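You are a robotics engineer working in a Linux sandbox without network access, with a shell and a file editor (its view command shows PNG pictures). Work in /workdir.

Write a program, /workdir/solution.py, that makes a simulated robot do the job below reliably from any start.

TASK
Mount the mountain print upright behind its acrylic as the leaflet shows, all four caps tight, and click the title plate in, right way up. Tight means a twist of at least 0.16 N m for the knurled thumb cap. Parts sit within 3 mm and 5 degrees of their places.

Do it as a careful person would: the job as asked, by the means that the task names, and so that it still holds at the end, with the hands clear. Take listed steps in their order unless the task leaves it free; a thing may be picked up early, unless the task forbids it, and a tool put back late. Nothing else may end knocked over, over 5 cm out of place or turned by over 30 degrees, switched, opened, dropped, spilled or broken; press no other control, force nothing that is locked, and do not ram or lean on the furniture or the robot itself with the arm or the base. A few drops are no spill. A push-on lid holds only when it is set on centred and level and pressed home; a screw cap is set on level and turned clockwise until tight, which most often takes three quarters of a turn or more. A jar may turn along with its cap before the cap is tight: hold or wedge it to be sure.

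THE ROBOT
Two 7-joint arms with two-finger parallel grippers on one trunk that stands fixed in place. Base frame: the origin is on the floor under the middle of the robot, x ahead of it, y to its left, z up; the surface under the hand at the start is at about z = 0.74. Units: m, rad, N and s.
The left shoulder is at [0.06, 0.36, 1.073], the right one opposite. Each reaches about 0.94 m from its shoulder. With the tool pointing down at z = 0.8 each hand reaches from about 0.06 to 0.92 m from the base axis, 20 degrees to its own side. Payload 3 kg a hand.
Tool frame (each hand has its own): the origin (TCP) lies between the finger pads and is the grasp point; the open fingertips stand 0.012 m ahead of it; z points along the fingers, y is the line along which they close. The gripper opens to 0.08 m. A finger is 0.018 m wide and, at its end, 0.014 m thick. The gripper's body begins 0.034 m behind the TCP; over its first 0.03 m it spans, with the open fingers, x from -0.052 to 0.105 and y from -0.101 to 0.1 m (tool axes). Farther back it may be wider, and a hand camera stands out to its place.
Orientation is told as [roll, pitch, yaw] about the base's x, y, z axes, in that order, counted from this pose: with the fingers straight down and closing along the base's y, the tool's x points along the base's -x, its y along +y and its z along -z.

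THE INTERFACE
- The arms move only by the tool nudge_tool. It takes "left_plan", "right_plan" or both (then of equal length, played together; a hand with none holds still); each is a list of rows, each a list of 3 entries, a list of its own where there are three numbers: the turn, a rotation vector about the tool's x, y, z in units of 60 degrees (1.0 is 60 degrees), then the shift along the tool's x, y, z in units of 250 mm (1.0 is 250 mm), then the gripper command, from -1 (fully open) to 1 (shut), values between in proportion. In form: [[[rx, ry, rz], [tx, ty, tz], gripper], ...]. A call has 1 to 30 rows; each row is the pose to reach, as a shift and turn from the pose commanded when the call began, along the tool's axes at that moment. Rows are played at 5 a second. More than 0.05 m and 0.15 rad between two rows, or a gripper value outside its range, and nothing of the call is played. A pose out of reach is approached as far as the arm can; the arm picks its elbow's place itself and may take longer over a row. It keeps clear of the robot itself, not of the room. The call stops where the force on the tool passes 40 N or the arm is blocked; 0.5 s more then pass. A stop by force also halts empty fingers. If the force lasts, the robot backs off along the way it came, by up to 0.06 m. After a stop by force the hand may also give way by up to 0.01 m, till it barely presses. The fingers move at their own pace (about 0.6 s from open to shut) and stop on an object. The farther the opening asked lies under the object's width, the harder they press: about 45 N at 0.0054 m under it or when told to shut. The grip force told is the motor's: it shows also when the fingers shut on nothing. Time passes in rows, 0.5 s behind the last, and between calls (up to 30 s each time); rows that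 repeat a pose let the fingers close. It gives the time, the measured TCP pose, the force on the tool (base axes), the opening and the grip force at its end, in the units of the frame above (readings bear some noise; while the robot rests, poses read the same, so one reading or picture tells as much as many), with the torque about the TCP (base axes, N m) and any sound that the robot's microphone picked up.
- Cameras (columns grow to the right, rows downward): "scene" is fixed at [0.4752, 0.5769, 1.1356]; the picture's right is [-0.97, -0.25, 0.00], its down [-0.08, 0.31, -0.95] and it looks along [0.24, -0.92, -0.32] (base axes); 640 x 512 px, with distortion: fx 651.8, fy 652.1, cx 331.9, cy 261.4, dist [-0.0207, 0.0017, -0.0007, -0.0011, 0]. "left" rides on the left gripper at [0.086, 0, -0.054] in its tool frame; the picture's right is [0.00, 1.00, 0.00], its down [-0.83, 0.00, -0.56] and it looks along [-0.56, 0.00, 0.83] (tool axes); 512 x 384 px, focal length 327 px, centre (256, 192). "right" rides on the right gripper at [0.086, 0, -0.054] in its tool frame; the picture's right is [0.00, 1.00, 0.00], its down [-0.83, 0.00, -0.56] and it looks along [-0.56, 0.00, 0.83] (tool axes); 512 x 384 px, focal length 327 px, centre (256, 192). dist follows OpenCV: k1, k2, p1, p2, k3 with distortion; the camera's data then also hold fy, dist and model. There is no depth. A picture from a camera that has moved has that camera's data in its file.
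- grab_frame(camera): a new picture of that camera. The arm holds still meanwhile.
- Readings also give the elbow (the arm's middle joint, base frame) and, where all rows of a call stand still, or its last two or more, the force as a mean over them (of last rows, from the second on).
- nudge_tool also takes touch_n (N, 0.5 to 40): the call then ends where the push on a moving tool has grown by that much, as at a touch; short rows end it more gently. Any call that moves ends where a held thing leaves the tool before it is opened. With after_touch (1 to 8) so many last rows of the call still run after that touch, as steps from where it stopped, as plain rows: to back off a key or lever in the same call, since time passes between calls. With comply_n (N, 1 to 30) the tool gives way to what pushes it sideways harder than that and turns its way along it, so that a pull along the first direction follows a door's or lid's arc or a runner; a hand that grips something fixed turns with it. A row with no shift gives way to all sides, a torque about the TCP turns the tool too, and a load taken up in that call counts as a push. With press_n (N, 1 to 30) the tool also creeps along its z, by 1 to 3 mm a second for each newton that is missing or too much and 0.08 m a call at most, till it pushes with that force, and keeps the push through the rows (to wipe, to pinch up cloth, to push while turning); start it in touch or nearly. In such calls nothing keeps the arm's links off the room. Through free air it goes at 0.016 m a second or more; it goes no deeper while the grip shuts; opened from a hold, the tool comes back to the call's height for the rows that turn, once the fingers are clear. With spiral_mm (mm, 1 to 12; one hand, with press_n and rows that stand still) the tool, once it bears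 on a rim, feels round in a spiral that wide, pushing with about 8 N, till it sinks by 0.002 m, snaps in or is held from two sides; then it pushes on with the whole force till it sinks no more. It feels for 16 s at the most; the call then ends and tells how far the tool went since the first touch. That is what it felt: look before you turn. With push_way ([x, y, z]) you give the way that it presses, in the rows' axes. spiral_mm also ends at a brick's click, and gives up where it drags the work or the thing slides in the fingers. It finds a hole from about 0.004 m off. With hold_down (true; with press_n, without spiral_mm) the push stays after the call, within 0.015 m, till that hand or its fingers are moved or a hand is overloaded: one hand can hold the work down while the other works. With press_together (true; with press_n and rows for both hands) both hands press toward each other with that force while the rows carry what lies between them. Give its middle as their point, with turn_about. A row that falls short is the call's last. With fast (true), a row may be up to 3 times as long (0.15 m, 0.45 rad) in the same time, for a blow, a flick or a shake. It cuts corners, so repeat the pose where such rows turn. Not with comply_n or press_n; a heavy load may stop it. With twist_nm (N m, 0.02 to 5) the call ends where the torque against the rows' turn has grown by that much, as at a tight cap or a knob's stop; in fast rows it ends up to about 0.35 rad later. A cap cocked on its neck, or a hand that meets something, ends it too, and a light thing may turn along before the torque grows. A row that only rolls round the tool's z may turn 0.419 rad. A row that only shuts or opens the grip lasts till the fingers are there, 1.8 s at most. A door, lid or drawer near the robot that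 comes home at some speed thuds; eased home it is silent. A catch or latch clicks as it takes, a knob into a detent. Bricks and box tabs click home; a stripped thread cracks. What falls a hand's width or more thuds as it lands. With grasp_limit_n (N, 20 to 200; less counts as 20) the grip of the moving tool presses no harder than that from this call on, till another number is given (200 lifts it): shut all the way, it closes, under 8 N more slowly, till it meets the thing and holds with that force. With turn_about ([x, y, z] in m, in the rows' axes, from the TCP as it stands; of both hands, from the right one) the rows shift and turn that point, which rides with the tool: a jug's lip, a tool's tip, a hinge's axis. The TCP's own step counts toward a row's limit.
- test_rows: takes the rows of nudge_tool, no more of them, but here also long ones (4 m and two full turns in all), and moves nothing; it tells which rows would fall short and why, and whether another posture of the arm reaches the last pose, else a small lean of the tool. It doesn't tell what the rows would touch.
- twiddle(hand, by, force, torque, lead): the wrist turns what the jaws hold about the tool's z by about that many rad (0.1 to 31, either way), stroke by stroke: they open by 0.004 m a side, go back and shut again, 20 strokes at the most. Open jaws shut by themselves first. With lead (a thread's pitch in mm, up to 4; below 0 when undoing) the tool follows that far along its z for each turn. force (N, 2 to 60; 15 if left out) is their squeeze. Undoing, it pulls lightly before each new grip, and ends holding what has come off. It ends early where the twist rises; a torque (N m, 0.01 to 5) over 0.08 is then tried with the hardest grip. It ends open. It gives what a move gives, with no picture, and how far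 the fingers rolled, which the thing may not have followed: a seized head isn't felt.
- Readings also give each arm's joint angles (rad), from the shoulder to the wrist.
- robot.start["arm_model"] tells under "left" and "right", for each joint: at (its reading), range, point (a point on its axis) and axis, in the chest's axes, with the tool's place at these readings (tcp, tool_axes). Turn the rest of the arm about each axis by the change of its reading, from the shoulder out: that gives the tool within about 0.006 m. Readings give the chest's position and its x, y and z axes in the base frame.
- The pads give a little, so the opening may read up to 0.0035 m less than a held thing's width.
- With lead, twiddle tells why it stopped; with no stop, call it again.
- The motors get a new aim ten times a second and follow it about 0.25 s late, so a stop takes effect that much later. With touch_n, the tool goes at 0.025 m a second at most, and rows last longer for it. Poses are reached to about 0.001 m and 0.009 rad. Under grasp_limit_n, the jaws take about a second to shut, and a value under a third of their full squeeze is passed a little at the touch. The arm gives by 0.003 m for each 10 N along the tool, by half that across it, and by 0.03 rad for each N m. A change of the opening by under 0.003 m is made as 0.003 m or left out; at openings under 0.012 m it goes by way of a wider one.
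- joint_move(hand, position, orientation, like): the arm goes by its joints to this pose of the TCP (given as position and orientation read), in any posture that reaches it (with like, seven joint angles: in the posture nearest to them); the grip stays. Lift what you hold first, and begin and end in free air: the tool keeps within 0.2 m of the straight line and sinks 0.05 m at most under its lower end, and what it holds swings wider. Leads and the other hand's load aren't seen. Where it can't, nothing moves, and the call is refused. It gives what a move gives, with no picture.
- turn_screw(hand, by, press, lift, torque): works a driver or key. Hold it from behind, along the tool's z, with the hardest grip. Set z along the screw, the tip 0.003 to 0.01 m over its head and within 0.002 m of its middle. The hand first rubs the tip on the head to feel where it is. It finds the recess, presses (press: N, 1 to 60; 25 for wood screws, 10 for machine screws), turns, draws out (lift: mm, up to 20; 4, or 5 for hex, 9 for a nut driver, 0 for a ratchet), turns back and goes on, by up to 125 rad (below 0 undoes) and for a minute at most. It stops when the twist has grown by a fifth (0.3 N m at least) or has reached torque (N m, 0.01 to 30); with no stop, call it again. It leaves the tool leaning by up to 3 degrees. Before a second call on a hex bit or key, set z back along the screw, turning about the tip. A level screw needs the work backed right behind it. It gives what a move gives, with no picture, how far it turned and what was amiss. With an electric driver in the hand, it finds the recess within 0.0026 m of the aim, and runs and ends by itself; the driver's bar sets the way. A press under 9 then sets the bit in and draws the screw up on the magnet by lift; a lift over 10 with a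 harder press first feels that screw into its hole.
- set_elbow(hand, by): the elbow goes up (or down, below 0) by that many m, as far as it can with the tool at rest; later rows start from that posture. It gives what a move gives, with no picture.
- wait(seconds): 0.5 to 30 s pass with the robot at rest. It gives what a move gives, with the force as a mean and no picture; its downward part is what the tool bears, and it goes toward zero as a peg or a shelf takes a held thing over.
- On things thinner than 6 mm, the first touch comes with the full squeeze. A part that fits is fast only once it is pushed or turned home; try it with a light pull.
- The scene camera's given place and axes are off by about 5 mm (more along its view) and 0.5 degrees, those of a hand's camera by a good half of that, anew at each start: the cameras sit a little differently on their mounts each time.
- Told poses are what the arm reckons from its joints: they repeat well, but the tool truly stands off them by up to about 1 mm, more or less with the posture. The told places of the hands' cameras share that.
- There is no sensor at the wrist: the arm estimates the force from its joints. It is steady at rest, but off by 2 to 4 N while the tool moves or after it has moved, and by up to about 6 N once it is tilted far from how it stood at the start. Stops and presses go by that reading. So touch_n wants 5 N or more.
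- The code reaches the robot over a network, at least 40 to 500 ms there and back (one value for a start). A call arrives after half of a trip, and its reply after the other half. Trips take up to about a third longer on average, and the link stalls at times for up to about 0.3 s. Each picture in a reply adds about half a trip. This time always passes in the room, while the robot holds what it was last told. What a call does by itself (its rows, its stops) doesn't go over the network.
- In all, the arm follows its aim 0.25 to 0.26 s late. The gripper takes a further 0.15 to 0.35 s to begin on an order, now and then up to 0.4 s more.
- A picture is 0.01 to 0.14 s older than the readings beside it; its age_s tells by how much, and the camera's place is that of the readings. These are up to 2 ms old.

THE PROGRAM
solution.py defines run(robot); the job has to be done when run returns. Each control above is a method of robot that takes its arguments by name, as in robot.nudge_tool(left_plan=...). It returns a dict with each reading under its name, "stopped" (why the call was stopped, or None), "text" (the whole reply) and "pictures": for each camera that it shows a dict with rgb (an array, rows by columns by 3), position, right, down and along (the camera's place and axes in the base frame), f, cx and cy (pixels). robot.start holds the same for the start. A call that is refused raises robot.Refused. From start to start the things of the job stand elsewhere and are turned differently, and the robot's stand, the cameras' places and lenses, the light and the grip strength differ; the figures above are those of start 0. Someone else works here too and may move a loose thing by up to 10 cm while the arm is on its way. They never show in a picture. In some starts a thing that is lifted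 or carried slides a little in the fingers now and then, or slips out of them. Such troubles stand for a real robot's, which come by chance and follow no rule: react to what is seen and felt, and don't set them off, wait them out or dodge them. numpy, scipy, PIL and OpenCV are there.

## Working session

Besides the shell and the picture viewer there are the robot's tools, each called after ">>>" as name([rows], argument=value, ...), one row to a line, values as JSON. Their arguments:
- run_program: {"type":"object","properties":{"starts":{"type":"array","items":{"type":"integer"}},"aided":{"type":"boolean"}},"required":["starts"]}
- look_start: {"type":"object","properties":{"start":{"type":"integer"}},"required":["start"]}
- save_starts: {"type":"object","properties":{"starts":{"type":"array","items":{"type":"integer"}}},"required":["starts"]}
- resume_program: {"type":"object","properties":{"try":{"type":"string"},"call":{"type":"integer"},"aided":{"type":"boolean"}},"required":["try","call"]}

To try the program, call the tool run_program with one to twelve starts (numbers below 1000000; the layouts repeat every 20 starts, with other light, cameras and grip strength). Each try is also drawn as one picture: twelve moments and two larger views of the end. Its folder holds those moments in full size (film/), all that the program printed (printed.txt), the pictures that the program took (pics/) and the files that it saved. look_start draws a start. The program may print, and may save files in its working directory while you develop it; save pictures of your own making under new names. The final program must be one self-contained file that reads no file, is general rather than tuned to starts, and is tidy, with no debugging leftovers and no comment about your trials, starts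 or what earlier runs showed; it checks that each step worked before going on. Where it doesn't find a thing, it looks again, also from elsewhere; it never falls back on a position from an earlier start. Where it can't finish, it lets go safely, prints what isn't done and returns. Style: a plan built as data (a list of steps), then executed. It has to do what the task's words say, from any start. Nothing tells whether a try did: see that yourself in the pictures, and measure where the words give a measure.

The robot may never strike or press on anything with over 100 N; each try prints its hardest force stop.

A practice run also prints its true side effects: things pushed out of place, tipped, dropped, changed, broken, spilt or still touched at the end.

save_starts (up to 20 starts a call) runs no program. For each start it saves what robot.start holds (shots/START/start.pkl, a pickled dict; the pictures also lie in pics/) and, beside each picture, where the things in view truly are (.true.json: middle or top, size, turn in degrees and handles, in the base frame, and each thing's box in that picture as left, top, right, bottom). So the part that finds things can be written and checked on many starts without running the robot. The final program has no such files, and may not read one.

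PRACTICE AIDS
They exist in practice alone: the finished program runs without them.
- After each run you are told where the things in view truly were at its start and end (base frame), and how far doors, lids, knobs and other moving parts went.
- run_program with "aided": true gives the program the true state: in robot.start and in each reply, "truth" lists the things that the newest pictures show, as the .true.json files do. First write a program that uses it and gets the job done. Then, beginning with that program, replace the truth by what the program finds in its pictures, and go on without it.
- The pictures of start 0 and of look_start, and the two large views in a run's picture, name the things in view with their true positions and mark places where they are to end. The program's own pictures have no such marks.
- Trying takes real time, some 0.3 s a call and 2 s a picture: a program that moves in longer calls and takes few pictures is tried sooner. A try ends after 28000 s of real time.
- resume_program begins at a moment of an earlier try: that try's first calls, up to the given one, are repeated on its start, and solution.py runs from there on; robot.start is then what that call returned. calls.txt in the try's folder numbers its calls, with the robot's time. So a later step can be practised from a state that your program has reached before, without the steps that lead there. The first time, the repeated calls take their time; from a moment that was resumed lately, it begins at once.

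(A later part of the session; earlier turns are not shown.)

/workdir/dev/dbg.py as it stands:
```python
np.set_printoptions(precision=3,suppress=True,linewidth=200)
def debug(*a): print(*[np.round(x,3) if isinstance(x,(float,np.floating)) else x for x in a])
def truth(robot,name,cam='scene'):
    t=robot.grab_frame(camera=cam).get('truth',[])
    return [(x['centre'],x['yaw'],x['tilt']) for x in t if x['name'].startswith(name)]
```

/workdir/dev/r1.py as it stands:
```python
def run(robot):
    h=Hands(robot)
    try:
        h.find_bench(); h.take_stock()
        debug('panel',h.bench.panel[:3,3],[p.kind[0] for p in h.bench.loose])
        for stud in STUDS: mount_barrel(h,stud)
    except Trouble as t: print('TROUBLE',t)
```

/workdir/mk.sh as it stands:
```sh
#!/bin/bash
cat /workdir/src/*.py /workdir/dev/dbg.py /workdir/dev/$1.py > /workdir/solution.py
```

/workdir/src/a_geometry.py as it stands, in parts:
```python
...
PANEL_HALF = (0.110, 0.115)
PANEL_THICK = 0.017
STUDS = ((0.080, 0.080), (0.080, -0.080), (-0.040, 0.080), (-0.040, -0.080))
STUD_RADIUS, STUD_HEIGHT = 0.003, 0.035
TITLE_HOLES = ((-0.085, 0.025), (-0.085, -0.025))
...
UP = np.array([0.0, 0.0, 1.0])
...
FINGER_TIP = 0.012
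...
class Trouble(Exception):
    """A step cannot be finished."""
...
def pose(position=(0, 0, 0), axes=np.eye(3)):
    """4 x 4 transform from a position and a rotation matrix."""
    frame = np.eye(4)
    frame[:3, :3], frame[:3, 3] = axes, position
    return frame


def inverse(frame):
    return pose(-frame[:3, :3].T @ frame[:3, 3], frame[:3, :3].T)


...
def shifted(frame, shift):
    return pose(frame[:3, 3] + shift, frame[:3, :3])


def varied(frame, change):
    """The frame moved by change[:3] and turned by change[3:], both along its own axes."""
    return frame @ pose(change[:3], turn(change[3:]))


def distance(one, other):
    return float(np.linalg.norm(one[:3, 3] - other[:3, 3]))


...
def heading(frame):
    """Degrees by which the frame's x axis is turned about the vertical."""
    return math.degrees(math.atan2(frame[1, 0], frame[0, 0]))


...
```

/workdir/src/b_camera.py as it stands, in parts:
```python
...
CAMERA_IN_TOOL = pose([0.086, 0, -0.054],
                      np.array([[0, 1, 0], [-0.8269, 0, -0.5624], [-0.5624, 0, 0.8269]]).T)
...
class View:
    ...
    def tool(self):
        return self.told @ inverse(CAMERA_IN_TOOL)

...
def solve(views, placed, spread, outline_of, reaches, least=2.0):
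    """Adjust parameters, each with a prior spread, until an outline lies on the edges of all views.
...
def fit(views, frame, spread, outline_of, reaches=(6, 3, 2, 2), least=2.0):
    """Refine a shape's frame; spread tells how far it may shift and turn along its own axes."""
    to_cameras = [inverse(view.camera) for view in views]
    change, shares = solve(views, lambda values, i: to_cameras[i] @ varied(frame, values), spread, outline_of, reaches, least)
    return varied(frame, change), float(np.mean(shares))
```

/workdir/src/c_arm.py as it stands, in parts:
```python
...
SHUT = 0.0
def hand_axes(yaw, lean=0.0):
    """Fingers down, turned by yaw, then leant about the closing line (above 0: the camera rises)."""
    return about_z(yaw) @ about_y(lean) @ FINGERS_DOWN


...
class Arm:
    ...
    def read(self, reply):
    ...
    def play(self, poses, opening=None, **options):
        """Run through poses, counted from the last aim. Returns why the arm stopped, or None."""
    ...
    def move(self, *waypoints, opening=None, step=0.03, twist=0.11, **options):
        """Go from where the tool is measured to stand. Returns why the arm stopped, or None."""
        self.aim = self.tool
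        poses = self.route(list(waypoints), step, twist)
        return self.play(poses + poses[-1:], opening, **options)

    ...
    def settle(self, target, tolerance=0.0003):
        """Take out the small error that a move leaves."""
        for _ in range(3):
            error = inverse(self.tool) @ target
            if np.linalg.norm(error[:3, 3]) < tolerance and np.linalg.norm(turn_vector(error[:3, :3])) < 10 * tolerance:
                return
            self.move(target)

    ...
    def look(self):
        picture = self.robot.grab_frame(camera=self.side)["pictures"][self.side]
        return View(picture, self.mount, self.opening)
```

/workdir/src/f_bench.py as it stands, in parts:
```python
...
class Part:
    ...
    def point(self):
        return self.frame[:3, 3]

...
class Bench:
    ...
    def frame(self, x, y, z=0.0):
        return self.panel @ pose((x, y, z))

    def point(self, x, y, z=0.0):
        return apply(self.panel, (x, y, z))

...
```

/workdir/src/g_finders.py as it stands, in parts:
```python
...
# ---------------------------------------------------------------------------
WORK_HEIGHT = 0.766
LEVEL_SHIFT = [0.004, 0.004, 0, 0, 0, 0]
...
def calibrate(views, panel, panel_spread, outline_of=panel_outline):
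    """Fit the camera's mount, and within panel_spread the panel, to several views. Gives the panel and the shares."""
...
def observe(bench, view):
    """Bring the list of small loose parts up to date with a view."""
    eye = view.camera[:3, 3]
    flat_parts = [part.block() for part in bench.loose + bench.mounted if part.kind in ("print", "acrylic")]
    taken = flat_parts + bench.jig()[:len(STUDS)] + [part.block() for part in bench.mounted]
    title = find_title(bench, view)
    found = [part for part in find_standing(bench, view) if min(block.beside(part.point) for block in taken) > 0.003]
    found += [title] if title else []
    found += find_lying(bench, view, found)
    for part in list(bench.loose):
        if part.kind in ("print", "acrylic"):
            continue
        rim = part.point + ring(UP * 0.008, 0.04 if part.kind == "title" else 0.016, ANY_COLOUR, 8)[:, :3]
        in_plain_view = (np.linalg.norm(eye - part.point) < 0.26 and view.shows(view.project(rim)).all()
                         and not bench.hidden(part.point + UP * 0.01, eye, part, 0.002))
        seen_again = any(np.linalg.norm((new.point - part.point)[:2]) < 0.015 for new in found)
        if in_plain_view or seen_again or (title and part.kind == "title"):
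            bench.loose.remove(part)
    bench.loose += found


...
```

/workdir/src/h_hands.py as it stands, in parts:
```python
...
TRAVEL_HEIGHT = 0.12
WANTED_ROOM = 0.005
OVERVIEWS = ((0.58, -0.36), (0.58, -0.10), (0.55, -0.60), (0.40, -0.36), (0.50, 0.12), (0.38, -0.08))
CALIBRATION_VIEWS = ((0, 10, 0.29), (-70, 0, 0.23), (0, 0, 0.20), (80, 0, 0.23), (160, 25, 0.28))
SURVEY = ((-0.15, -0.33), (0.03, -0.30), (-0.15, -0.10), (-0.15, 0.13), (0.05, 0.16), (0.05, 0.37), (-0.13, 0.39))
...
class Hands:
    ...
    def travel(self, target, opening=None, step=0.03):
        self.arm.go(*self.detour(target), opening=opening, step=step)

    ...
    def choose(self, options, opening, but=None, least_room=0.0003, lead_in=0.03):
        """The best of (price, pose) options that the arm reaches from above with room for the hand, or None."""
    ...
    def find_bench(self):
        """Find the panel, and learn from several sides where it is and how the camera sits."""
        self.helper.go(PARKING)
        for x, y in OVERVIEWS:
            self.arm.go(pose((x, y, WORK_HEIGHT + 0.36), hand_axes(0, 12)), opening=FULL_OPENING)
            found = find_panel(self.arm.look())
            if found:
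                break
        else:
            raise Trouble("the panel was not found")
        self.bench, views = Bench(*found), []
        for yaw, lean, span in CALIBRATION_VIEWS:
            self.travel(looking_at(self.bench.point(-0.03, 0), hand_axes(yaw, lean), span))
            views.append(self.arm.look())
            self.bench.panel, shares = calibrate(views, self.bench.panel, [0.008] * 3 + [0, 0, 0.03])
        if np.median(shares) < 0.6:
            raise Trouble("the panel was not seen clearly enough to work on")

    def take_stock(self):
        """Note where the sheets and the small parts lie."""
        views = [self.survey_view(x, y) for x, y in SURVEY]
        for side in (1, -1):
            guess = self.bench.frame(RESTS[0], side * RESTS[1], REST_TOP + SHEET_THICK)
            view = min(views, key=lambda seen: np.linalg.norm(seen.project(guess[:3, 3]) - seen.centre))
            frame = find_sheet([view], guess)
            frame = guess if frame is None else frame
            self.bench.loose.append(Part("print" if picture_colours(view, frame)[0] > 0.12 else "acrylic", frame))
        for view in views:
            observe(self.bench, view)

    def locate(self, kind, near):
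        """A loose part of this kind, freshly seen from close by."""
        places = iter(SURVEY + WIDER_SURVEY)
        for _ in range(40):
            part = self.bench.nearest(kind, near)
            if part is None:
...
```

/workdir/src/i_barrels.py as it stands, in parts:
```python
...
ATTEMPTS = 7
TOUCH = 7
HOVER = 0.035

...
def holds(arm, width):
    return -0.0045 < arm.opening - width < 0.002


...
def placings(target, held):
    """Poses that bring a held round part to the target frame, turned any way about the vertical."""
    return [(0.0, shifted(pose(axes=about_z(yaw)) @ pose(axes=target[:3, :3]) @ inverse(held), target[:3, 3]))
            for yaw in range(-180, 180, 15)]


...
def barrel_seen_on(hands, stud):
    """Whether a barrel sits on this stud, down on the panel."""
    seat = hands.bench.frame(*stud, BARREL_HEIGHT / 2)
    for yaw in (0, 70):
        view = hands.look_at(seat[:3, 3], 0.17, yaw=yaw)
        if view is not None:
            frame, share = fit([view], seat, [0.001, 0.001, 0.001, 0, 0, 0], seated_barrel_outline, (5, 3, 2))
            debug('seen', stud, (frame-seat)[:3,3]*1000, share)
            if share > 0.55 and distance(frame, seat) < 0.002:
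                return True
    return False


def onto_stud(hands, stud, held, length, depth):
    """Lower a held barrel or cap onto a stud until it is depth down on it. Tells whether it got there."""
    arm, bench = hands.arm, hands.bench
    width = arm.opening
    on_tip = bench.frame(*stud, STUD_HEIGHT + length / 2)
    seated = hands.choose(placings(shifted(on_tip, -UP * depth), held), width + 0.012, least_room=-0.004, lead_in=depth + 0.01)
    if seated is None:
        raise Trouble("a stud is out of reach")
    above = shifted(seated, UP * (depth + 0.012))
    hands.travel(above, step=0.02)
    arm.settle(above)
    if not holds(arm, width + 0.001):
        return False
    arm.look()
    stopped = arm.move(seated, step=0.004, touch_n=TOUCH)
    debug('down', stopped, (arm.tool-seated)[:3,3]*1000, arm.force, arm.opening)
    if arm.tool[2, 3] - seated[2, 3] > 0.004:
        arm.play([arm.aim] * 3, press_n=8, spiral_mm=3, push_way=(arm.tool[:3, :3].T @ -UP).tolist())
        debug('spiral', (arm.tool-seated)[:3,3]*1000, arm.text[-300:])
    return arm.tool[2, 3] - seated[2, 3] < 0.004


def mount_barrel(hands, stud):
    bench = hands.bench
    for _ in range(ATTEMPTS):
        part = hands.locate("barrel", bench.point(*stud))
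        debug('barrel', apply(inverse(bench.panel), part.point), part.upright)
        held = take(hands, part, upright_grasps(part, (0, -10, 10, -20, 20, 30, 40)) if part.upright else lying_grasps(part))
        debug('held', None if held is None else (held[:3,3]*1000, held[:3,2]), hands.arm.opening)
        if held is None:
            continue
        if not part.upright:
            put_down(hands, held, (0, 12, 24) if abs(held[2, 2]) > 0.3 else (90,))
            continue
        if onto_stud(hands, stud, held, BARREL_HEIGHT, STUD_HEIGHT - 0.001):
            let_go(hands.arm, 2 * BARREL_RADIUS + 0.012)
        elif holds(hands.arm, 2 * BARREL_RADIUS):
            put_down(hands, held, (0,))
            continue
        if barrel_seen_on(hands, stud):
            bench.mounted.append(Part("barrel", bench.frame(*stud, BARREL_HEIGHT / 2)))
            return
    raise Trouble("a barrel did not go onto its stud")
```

View /workdir/tmp/a.png

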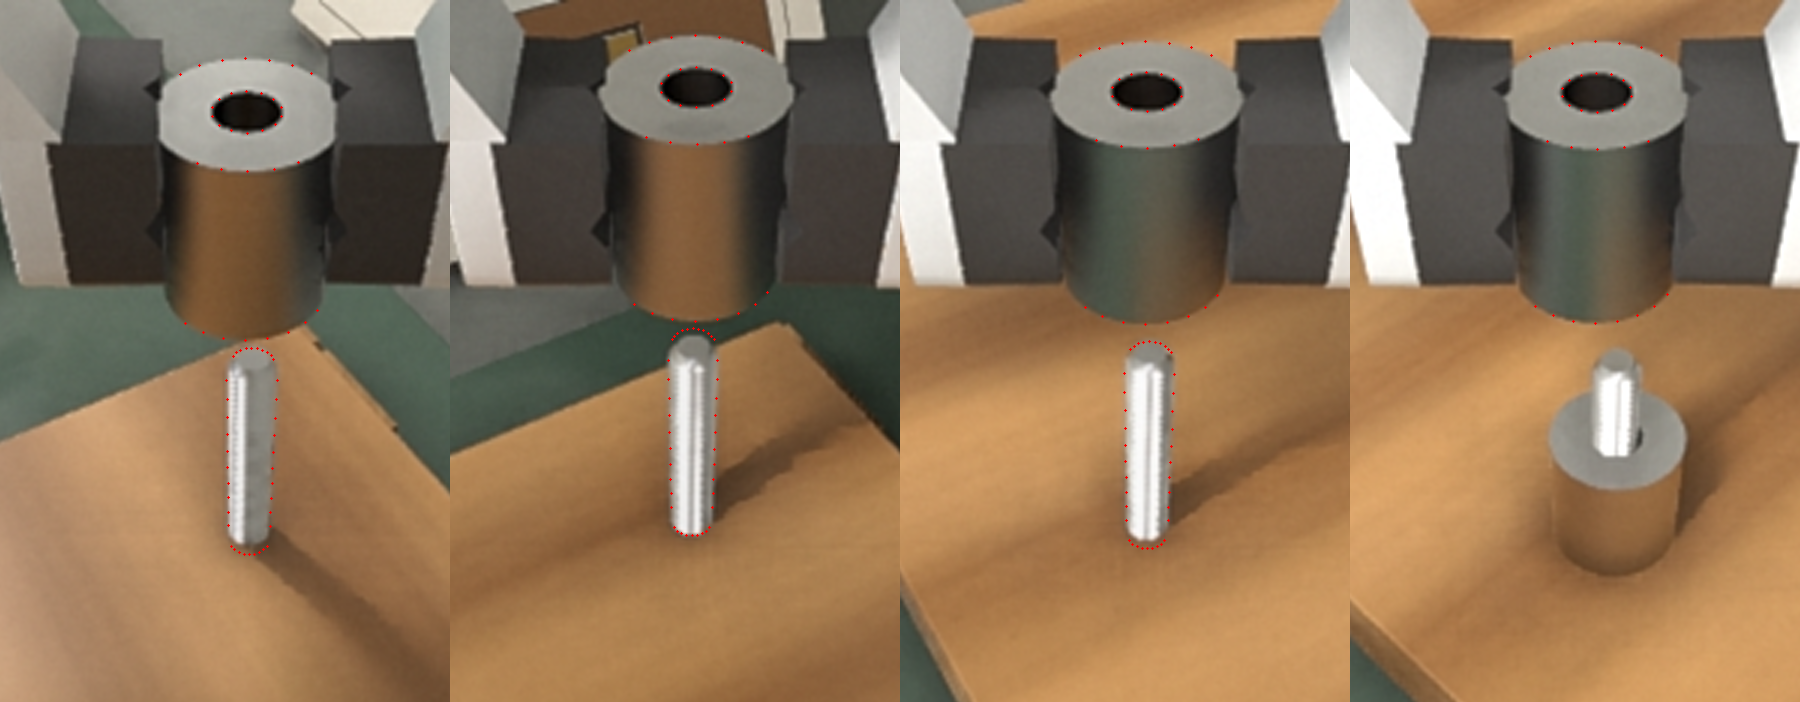

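```bash
cd /workdir && python - <<'E'
def sub(f,a,b):
    s=open('/workdir/src/'+f).read(); assert a in s,(f,a); open('/workdir/src/'+f,'w').write(s.replace(a,b))
sub('a_geometry.py',"PANEL_THICK = 0.017","PANEL_THICK = 0.018")
sub('a_geometry.py',"0.003, 0.035","0.003, 0.034")
sub('g_finders.py',"WORK_HEIGHT = 0.766","WORK_HEIGHT = 0.767")
sub('h_hands.py','''            raise Trouble("the panel was not seen clearly enough to work on")
''','''            raise Trouble("the panel was not seen clearly enough to work on")
        rise = self.feel_height(self.bench.frame(-0.03, 0)) - self.bench.panel[2, 3]
        debug('rise', rise*1000)
        if abs(rise) > 0.008:
            raise Trouble("the panel is not where it was seen")
        self.arm.mount.error[:3, 3] -= rise * CAMERA_IN_TOOL[2, :3]
        self.bench.panel, _ = calibrate(views, shifted(self.bench.panel, UP * rise), [0.004, 0.004, 0, 0, 0, 0.02])

    def feel_height(self, place, above=0.012):
        """The height of the surface at a place, felt with the shut fingers."""
        tips = pose(place[:3, 3] + UP * FINGER_TIP, hand_axes(heading(place)))
        self.travel(shifted(tips, UP * above), SHUT)
        if not self.arm.move(shifted(tips, -UP * 0.012), step=0.002, touch_n=TOUCH):
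            raise Trouble("the fingers met nothing where a surface should be")
        height = self.arm.tool[2, 3] - FINGER_TIP
        debug('feel', height, self.arm.force)
        self.arm.move(shifted(tips, UP * above))
        return height
''')
sub('h_hands.py',"WANTED_ROOM = 0.005\n","WANTED_ROOM = 0.005\nTOUCH = 7\n")
sub('i_barrels.py',"TOUCH = 7\n","")
sub('i_barrels.py','''    bench.loose.remove(part)
    arm.move(shifted(hover''','''    bench.loose.remove(part)
    if part.upright: in_hand(arm, arm.look(), held, part.kind)
    arm.move(shifted(hover''')
s=open('/workdir/src/i_barrels.py').read()
a=s.index("def onto_stud"); b=s.index("def mount_barrel")
s=s[:a]+'''def in_hand(arm, view, held, kind):
    """How a barrel or cap now sits between the pads."""
    expected = view.tool @ held
    along_pads = pose(expected[:3, 3], view.tool[:3, :3])
    to_camera, offset = inverse(view.camera), inverse(along_pads) @ expected
    outline_of = barrel_outline if kind == "barrel" else cap_outline
    values, shares = solve([view], lambda change, _: to_camera @ varied(along_pads, change) @ offset,
                           [0.001, 0.0005, 0.002, 0, 0.05, 0], outline_of, (12, 8, 5, 3, 2, 2))
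    debug('   in hand', values[:3]*1000, math.degrees(values[4]), shares[0])
    return inverse(view.tool) @ varied(along_pads, values) @ offset


def onto_stud(hands, stud, held, length, depth):
    """Lower a held barrel or cap onto a stud until it is depth down on it. Tells whether it got there."""
    arm, bench = hands.arm, hands.bench
    width = arm.opening
    on_tip = bench.frame(*stud, STUD_HEIGHT + length / 2)
    seated = hands.choose(placings(shifted(on_tip, -UP * depth), held), width + 0.012, least_room=-0.004, lead_in=depth + 0.01)
    if seated is None:
        raise Trouble("a stud is out of reach")
    above = shifted(seated, UP * (depth + 0.013))
    hands.travel(above, step=0.02)
    arm.settle(above)
    if not holds(arm, width + 0.001):
        return False
    view = arm.look()
    now = in_hand(arm, view, held, "barrel")
    foot, share = fit([view], bench.frame(*stud), LEVEL_SHIFT, stud_outline, (10, 6, 3, 2, 2))
    shift = foot[:3, 3] - bench.point(*stud)
    debug('   stud', (view.tool[:3,:3].T@shift)*1000, share)
    seated = shifted(seated, shift)
    arm.move(shifted(seated, UP * (depth + 0.003)))
    arm.settle(shifted(seated, UP * (depth + 0.003)), 0.0002)
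    stopped = arm.move(seated, step=0.003, touch_n=2 * TOUCH)
    debug('   down', bool(stopped), arm.tool[:3,:3].T@(arm.tool-seated)[:3,3]*1000, arm.tool[:3,:3].T@arm.force, arm.opening)
    if arm.tool[2, 3] - seated[2, 3] > 0.004:
        arm.play([arm.aim] * 3, press_n=8, spiral_mm=2, push_way=(arm.tool[:3, :3].T @ -UP).tolist())
        debug('   spiral', arm.tool[:3,:3].T@(arm.tool-seated)[:3,3]*1000)
        arm.move(shifted(arm.tool, UP * (seated[2, 3] - arm.tool[2, 3])), step=0.003, touch_n=2 * TOUCH)
    return arm.tool[2, 3] - seated[2, 3] < 0.004


'''+s[b:]
s=s.replace("debug('seen', stud,","debug('   seen',").replace("debug('held', None if held is None else (held[:3,3]*1000, held[:3,2]), hands.arm.opening)","if held is None: debug('   NOT HELD', hands.arm.opening)").replace("distance(frame, seat) < 0.002","distance(frame, seat) < 0.004")
open('/workdir/src/i_barrels.py','w').write(s)
E
cat > tmp/ed.py <<'E'
def sub(f,a,b):
    p='/workdir/src/'+f; s=open(p).read(); assert s.count(a)>=1,(f,a); open(p,'w').write(s.replace(a,b))
def between(f,a,b,new):
    p='/workdir/src/'+f; s=open(p).read(); i=s.index(a); j=s.index(b,i+1) if b else len(s); open(p,'w').write(s[:i]+new+s[j:])
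E
cat > p.sh <<'E'
#!/bin/bash
# print the printed.txt of a run
for d in /workdir/runs/$(printf %03d $1)_start${2:-*}; do echo "== $(basename $d)"; cut -c1-${W:-170} $d/printed.txt | grep -E "${G:-.}"; done
E
chmod +x p.sh; cat >> dev/dbg.py <<'E'
E
sed -i 's/^    except Trouble as t: print(.TROUBLE.,t)/    except Trouble as t: print("TROUBLE",t)\n    print("."*1500)/' dev/r1.py; ./mk.sh r1
```

```text
(no output)
```

>>> run_program(starts=[2,7,15], aided=true)

```text
start 2: the program ran to its end; ended at 204 s after 146 calls; force stops 0; side effects: none; picture: runs/013_start2/film.png
truly, at the start (base frame, m): spacer barrel middle [0.561, 0.038, 0.759], turned 176.0 degrees; spacer barrel middle [0.729, -0.166, 0.759], turned 126.0 degrees; spacer barrel middle [0.529, -0.143, 0.75], turned -172.0 degrees; spacer barrel middle [0.666, 0.087, 0.759], turned -52.0 degrees; mountain print middle [0.755, -0.037, 0.775], turned -90.0 degrees; acrylic cover middle [0.755, -0.617, 0.775], turned -90.0 degrees; knurled thumb cap middle [0.613, -0.522, 0.755], turned 129.0 degrees; knurled thumb cap middle [0.595, -0.587, 0.755], turned -90.0 degrees; knurled thumb cap middle [0.595, -0.647, 0.755], turned -90.0 degrees; knurled thumb cap middle [0.595, -0.707, 0.755], turned -90.0 degrees; title plate middle [0.57, -0.327, 0.759], turned -90.0 degrees; standoff job board middle [0.705, -0.327, 0.757], turned -90.0 degrees; studded oak panel middle [0.725, -0.327, 0.775], turned -90.0 degrees
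truly, at the end (base frame, m): spacer barrel middle [0.684, -0.247, 0.777], turned 144.0 degrees; spacer barrel middle [0.805, -0.247, 0.777], turned 112.0 degrees; spacer barrel middle [0.805, -0.407, 0.777], turned 162.0 degrees; spacer barrel middle [0.685, -0.407, 0.777], turned -82.0 degrees; mountain print middle [0.755, -0.037, 0.775], turned -90.0 degrees; acrylic cover middle [0.755, -0.617, 0.775], turned -90.0 degrees; knurled thumb cap middle [0.613, -0.522, 0.755], turned 129.0 degrees; knurled thumb cap middle [0.595, -0.587, 0.755], turned -90.0 degrees; knurled thumb cap middle [0.595, -0.647, 0.755], turned -90.0 degrees; knurled thumb cap middle [0.595, -0.707, 0.755], turned -90.0 degrees; title plate middle [0.57, -0.327, 0.759], turned -90.0 degrees; studded oak panel middle [0.725, -0.327, 0.775], turned -90.0 degrees; standoff job board middle [0.705, -0.327, 0.757], turned -90.0 degrees; leaflet middle [1.006, -0.298, 0.873], turned -92.0 degrees
3] -0.596 0.829
   in hand [-0.118  0.036 -1.339] 0.088 0.999
   stud [-0.444 -0.162  0.001] 0.994
   down False [ 0.406 -0.28  -0.199] [0.286 0.848 0.094] 0.016
   seen [-0.61  -0.761  0.414] 0.875
barrel [-0.196  0.184 -0.017] True
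   in hand [-0.796  0.096 -1.663] -0.041 0.969
   in hand [-0.533  0.095 -1.786] 0.067 0.981
   stud [-0.648  0.452 -0.005] 0.734
   down False [-0.425 -0.415  0.199] [ 0.966 -0.331 -0.196] 0.017
   seen [0.25  0.004 0.209] 0.885
barrel [-0.164  0.364 -0.008] True
   in hand [-1.15   0.042 -2.124] 0.018 0.946
   in hand [-1.265  0.039 -2.057] -0.012 1.0
   stud [-0.258 -0.18  -0.001] 0.996
   down False [ 0.58  -0.535 -0.394] [ 1.456  0.311 -0.185] 0.017
   seen [-0.509 -0.583 -0.319] 0.935
barrel [-0.059  0.414 -0.008] True
   in hand [-0.784 -0.009 -1.646] -0.025 0.862
   in hand [-0.736 -0.004 -1.68 ] -0.092 0.939
   stud [-0.529  0.403 -0.003] 0.923
   down False [-0.174 -0.054  0.801] [ 0.537 -0.729  0.096] 0.016
   seen [ 0.541 -0.61   0.302] 0.994
............................................................................................................................................................................................................................................................................................................................................................................................................................................................................................................................................................................................................................................................................................................................................................................................................................................................................................................................................................................................................................................................................................................................................................................................................................................................................................................................................................................................................................................................................................................................................................

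start 7: the program ran to its end; ended at 219 s after 161 calls; force stops 0; side effects: none; picture: runs/013_start7/film.png
truly, at the start (base frame, m): spacer barrel middle [0.656, -0.179, 0.759], turned -76.0 degrees; spacer barrel middle [0.492, -0.099, 0.759], turned 5.0 degrees; spacer barrel middle [0.538, -0.193, 0.759], turned -39.0 degrees; spacer barrel middle [0.518, 0.084, 0.759], turned -45.0 degrees; mountain print middle [0.705, -0.037, 0.775], turned -90.0 degrees; acrylic cover middle [0.705, -0.617, 0.775], turned -90.0 degrees; knurled thumb cap middle [0.545, -0.527, 0.755], turned -90.0 degrees; knurled thumb cap middle [0.537, -0.6, 0.755], turned -179.0 degrees; knurled thumb cap middle [0.545, -0.647, 0.755], turned -90.0 degrees; knurled thumb cap middle [0.545, -0.707, 0.755], turned -90.0 degrees; title plate middle [0.52, -0.327, 0.759], turned -90.0 degrees; studded oak panel middle [0.675, -0.327, 0.775], turned -90.0 degrees; standoff job board middle [0.655, -0.327, 0.757], turned -90.0 degrees
truly, at the end (base frame, m): spacer barrel middle [0.755, -0.245, 0.777], turned -90.0 degrees; spacer barrel middle [0.634, -0.245, 0.777], turned -9.0 degrees; spacer barrel middle [0.755, -0.405, 0.777], turned -68.0 degrees; spacer barrel middle [0.634, -0.405, 0.777], turned -90.0 degrees; mountain print middle [0.705, -0.037, 0.775], turned -90.0 degrees; acrylic cover middle [0.705, -0.617, 0.775], turned -90.0 degrees; knurled thumb cap middle [0.545, -0.527, 0.755], turned -90.0 degrees; title plate middle [0.52, -0.327, 0.759], turned -90.0 degrees; studded oak panel middle [0.675, -0.326, 0.775], turned -90.0 degrees; standoff job board middle [0.655, -0.327, 0.757], turned -90.0 degrees; leaflet middle [0.937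, -0.254, 0.873], turned -89.0 degrees
0.121  0.185 -1.283] -0.489 0.864
   in hand [ 0.115  0.17  -1.3  ] 0.195 0.962
   stud [-0.008  0.671 -0.001] 0.695
   down False [0.15  0.436 0.198] [0.344 0.114 0.599] 0.017
   seen [0.569 1.574 0.315] 0.989
barrel [-0.137  0.134 -0.008] True
   in hand [ 0.301  0.229 -1.473] -0.15 0.922
   in hand [0.31  0.24  0.933] 0.578 0.967
   stud [0.336 1.169 0.007] 0.97
   down False [-0.092 -0.264 -1.299] [-0.566 -1.421 -2.997] 0.016
   seen [ 0.759  1.873 -0.15 ] 0.901
barrel [-0.183  0.228 -0.008] True
   in hand [ 0.466  0.199 -1.236] 0.196 0.975
   in hand [ 0.271  0.214 -1.13 ] 0.006 0.942
   stud [0.58  0.666 0.012] 0.969
   down False [ 0.133  0.239 -0.6  ] [-2.883 -3.48   0.696] 0.017
   seen [-0.42   1.086 -0.341] 0.926
barrel [-0.158  0.411 -0.008] True
   in hand [-0.061  0.22  -1.041] -0.059 0.865
   in hand [ 0.189  0.181 -1.192] 0.034 0.93
   stud [0.81  0.764 0.008] 0.947
   down False [ 0.074 -0.555 -0.902] [-2.766 -2.166 -1.622] 0.017
   seen [-0.132  1.932 -0.033] 0.917
..................................................................................................................................................................................................................................................................................................................................................................................................................................................................................................................................................................................................................................................................................................................................................................................................................................................................................................................................................................................................................................................................................................................................................................................................................................................................................................................................................................................................................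..........................................................................................................................................

start 15: the program ran to its end; ended at 245 s after 160 calls; force stops 0; side effects: none; picture: runs/013_start15/film.png
truly, at the start (base frame, m): spacer barrel middle [0.55, -0.077, 0.759], turned 80.0 degrees; spacer barrel middle [0.684, -0.22, 0.759], turned 34.0 degrees; spacer barrel middle [0.58, -0.037, 0.759], turned 39.0 degrees; spacer barrel middle [0.536, -0.278, 0.759], turned -122.0 degrees; mountain print middle [0.705, -0.087, 0.775], turned -90.0 degrees; acrylic cover middle [0.705, -0.667, 0.775], turned -90.0 degrees; knurled thumb cap middle [0.545, -0.577, 0.755], turned -90.0 degrees; knurled thumb cap middle [0.545, -0.637, 0.755], turned -90.0 degrees; knurled thumb cap middle [0.545, -0.697, 0.755], turned -90.0 degrees; knurled thumb cap middle [0.543, -0.745, 0.755], turned 22.0 degrees; title plate middle [0.52, -0.377, 0.759], turned -90.0 degrees; standoff job board middle [0.655, -0.377, 0.757], turned -90.0 degrees; studded oak panel middle [0.675, -0.377, 0.775], turned -90.0 degrees
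truly, at the end (base frame, m): spacer barrel middle [0.635, -0.297, 0.777], turned 85.0 degrees; spacer barrel middle [0.756, -0.297, 0.777], turned 21.0 degrees; spacer barrel middle [0.635, -0.457, 0.777], turned -7.0 degrees; spacer barrel middle [0.756, -0.457, 0.777], turned -125.0 degrees; mountain print middle [0.705, -0.087, 0.775], turned -90.0 degrees; acrylic cover middle [0.705, -0.667, 0.775], turned -90.0 degrees; knurled thumb cap middle [0.545, -0.577, 0.755], turned -90.0 degrees; knurled thumb cap middle [0.545, -0.637, 0.755], turned -90.0 degrees; knurled thumb cap middle [0.545, -0.697, 0.755], turned -90.0 degrees; knurled thumb cap middle [0.543, -0.745, 0.755], turned 22.0 degrees; studded oak panel middle [0.675, -0.377, 0.775], turned -90.0 degrees; standoff job board middle [0.655, -0.377, 0.757], turned -90.0 degrees; leaflet middle [0.942, -0.392, 0.873], turned -88.0 degrees
3 1.0
   stud [ 0.017 -0.954  0.012] 0.977
   down False [-0.552 -0.526  0.204] [ 0.091 -0.793 -1.692] 0.016
   seen [ 1.396 -1.539  0.378] 0.967
barrel [-0.138  0.099 -0.008] True
   in hand [ 0.349 -0.293 -1.26 ] -0.461 0.893
   in hand [ 0.568 -0.294 -1.322] -0.028 0.975
   stud [-0.079 -1.118 -0.003] 0.7
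   down False [-0.928  0.022 -0.495] [ 0.097 -1.16  -2.004] 0.016
   seen [ 0.61  -1.154  0.139] 0.959
barrel [-0.123  0.3   -0.008] True
   NOT HELD 0.034
barrel [-0.147  0.25  -0.008] True
   in hand [ 0.2   -0.251 -1.192] -0.175 0.859
   in hand [ 0.442 -0.259 -1.318] -0.004 0.927
   stud [-0.819 -0.124  0.004] 0.929
   down False [-0.288  0.594 -0.099] [-1.191 -0.215 -0.997] 0.017
   seen [ 0.894 -0.758  0.244] 0.95
barrel [-0.093  0.34  -0.008] True
   in hand [-0.067 -0.285 -0.938] -0.283 0.861
   in hand [ 0.407 -0.297 -1.192] 0.051 0.942
   stud [ 0.269 -0.366  0.001] 0.928
   down False [0.123 0.153 0.199] [-1.627 -0.516 -2.495] 0.017
   seen [-0.172 -0.242  0.031] 0.986
............................................................................................................................................................................................................................................................................................................................................................................................................................................................................................................................................................................................................................................................................................................................................................................................................................................................................................................................................................................................................................................................................................................................................................................................................................................................................................................................................................................................................................................................................................................................................................
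```

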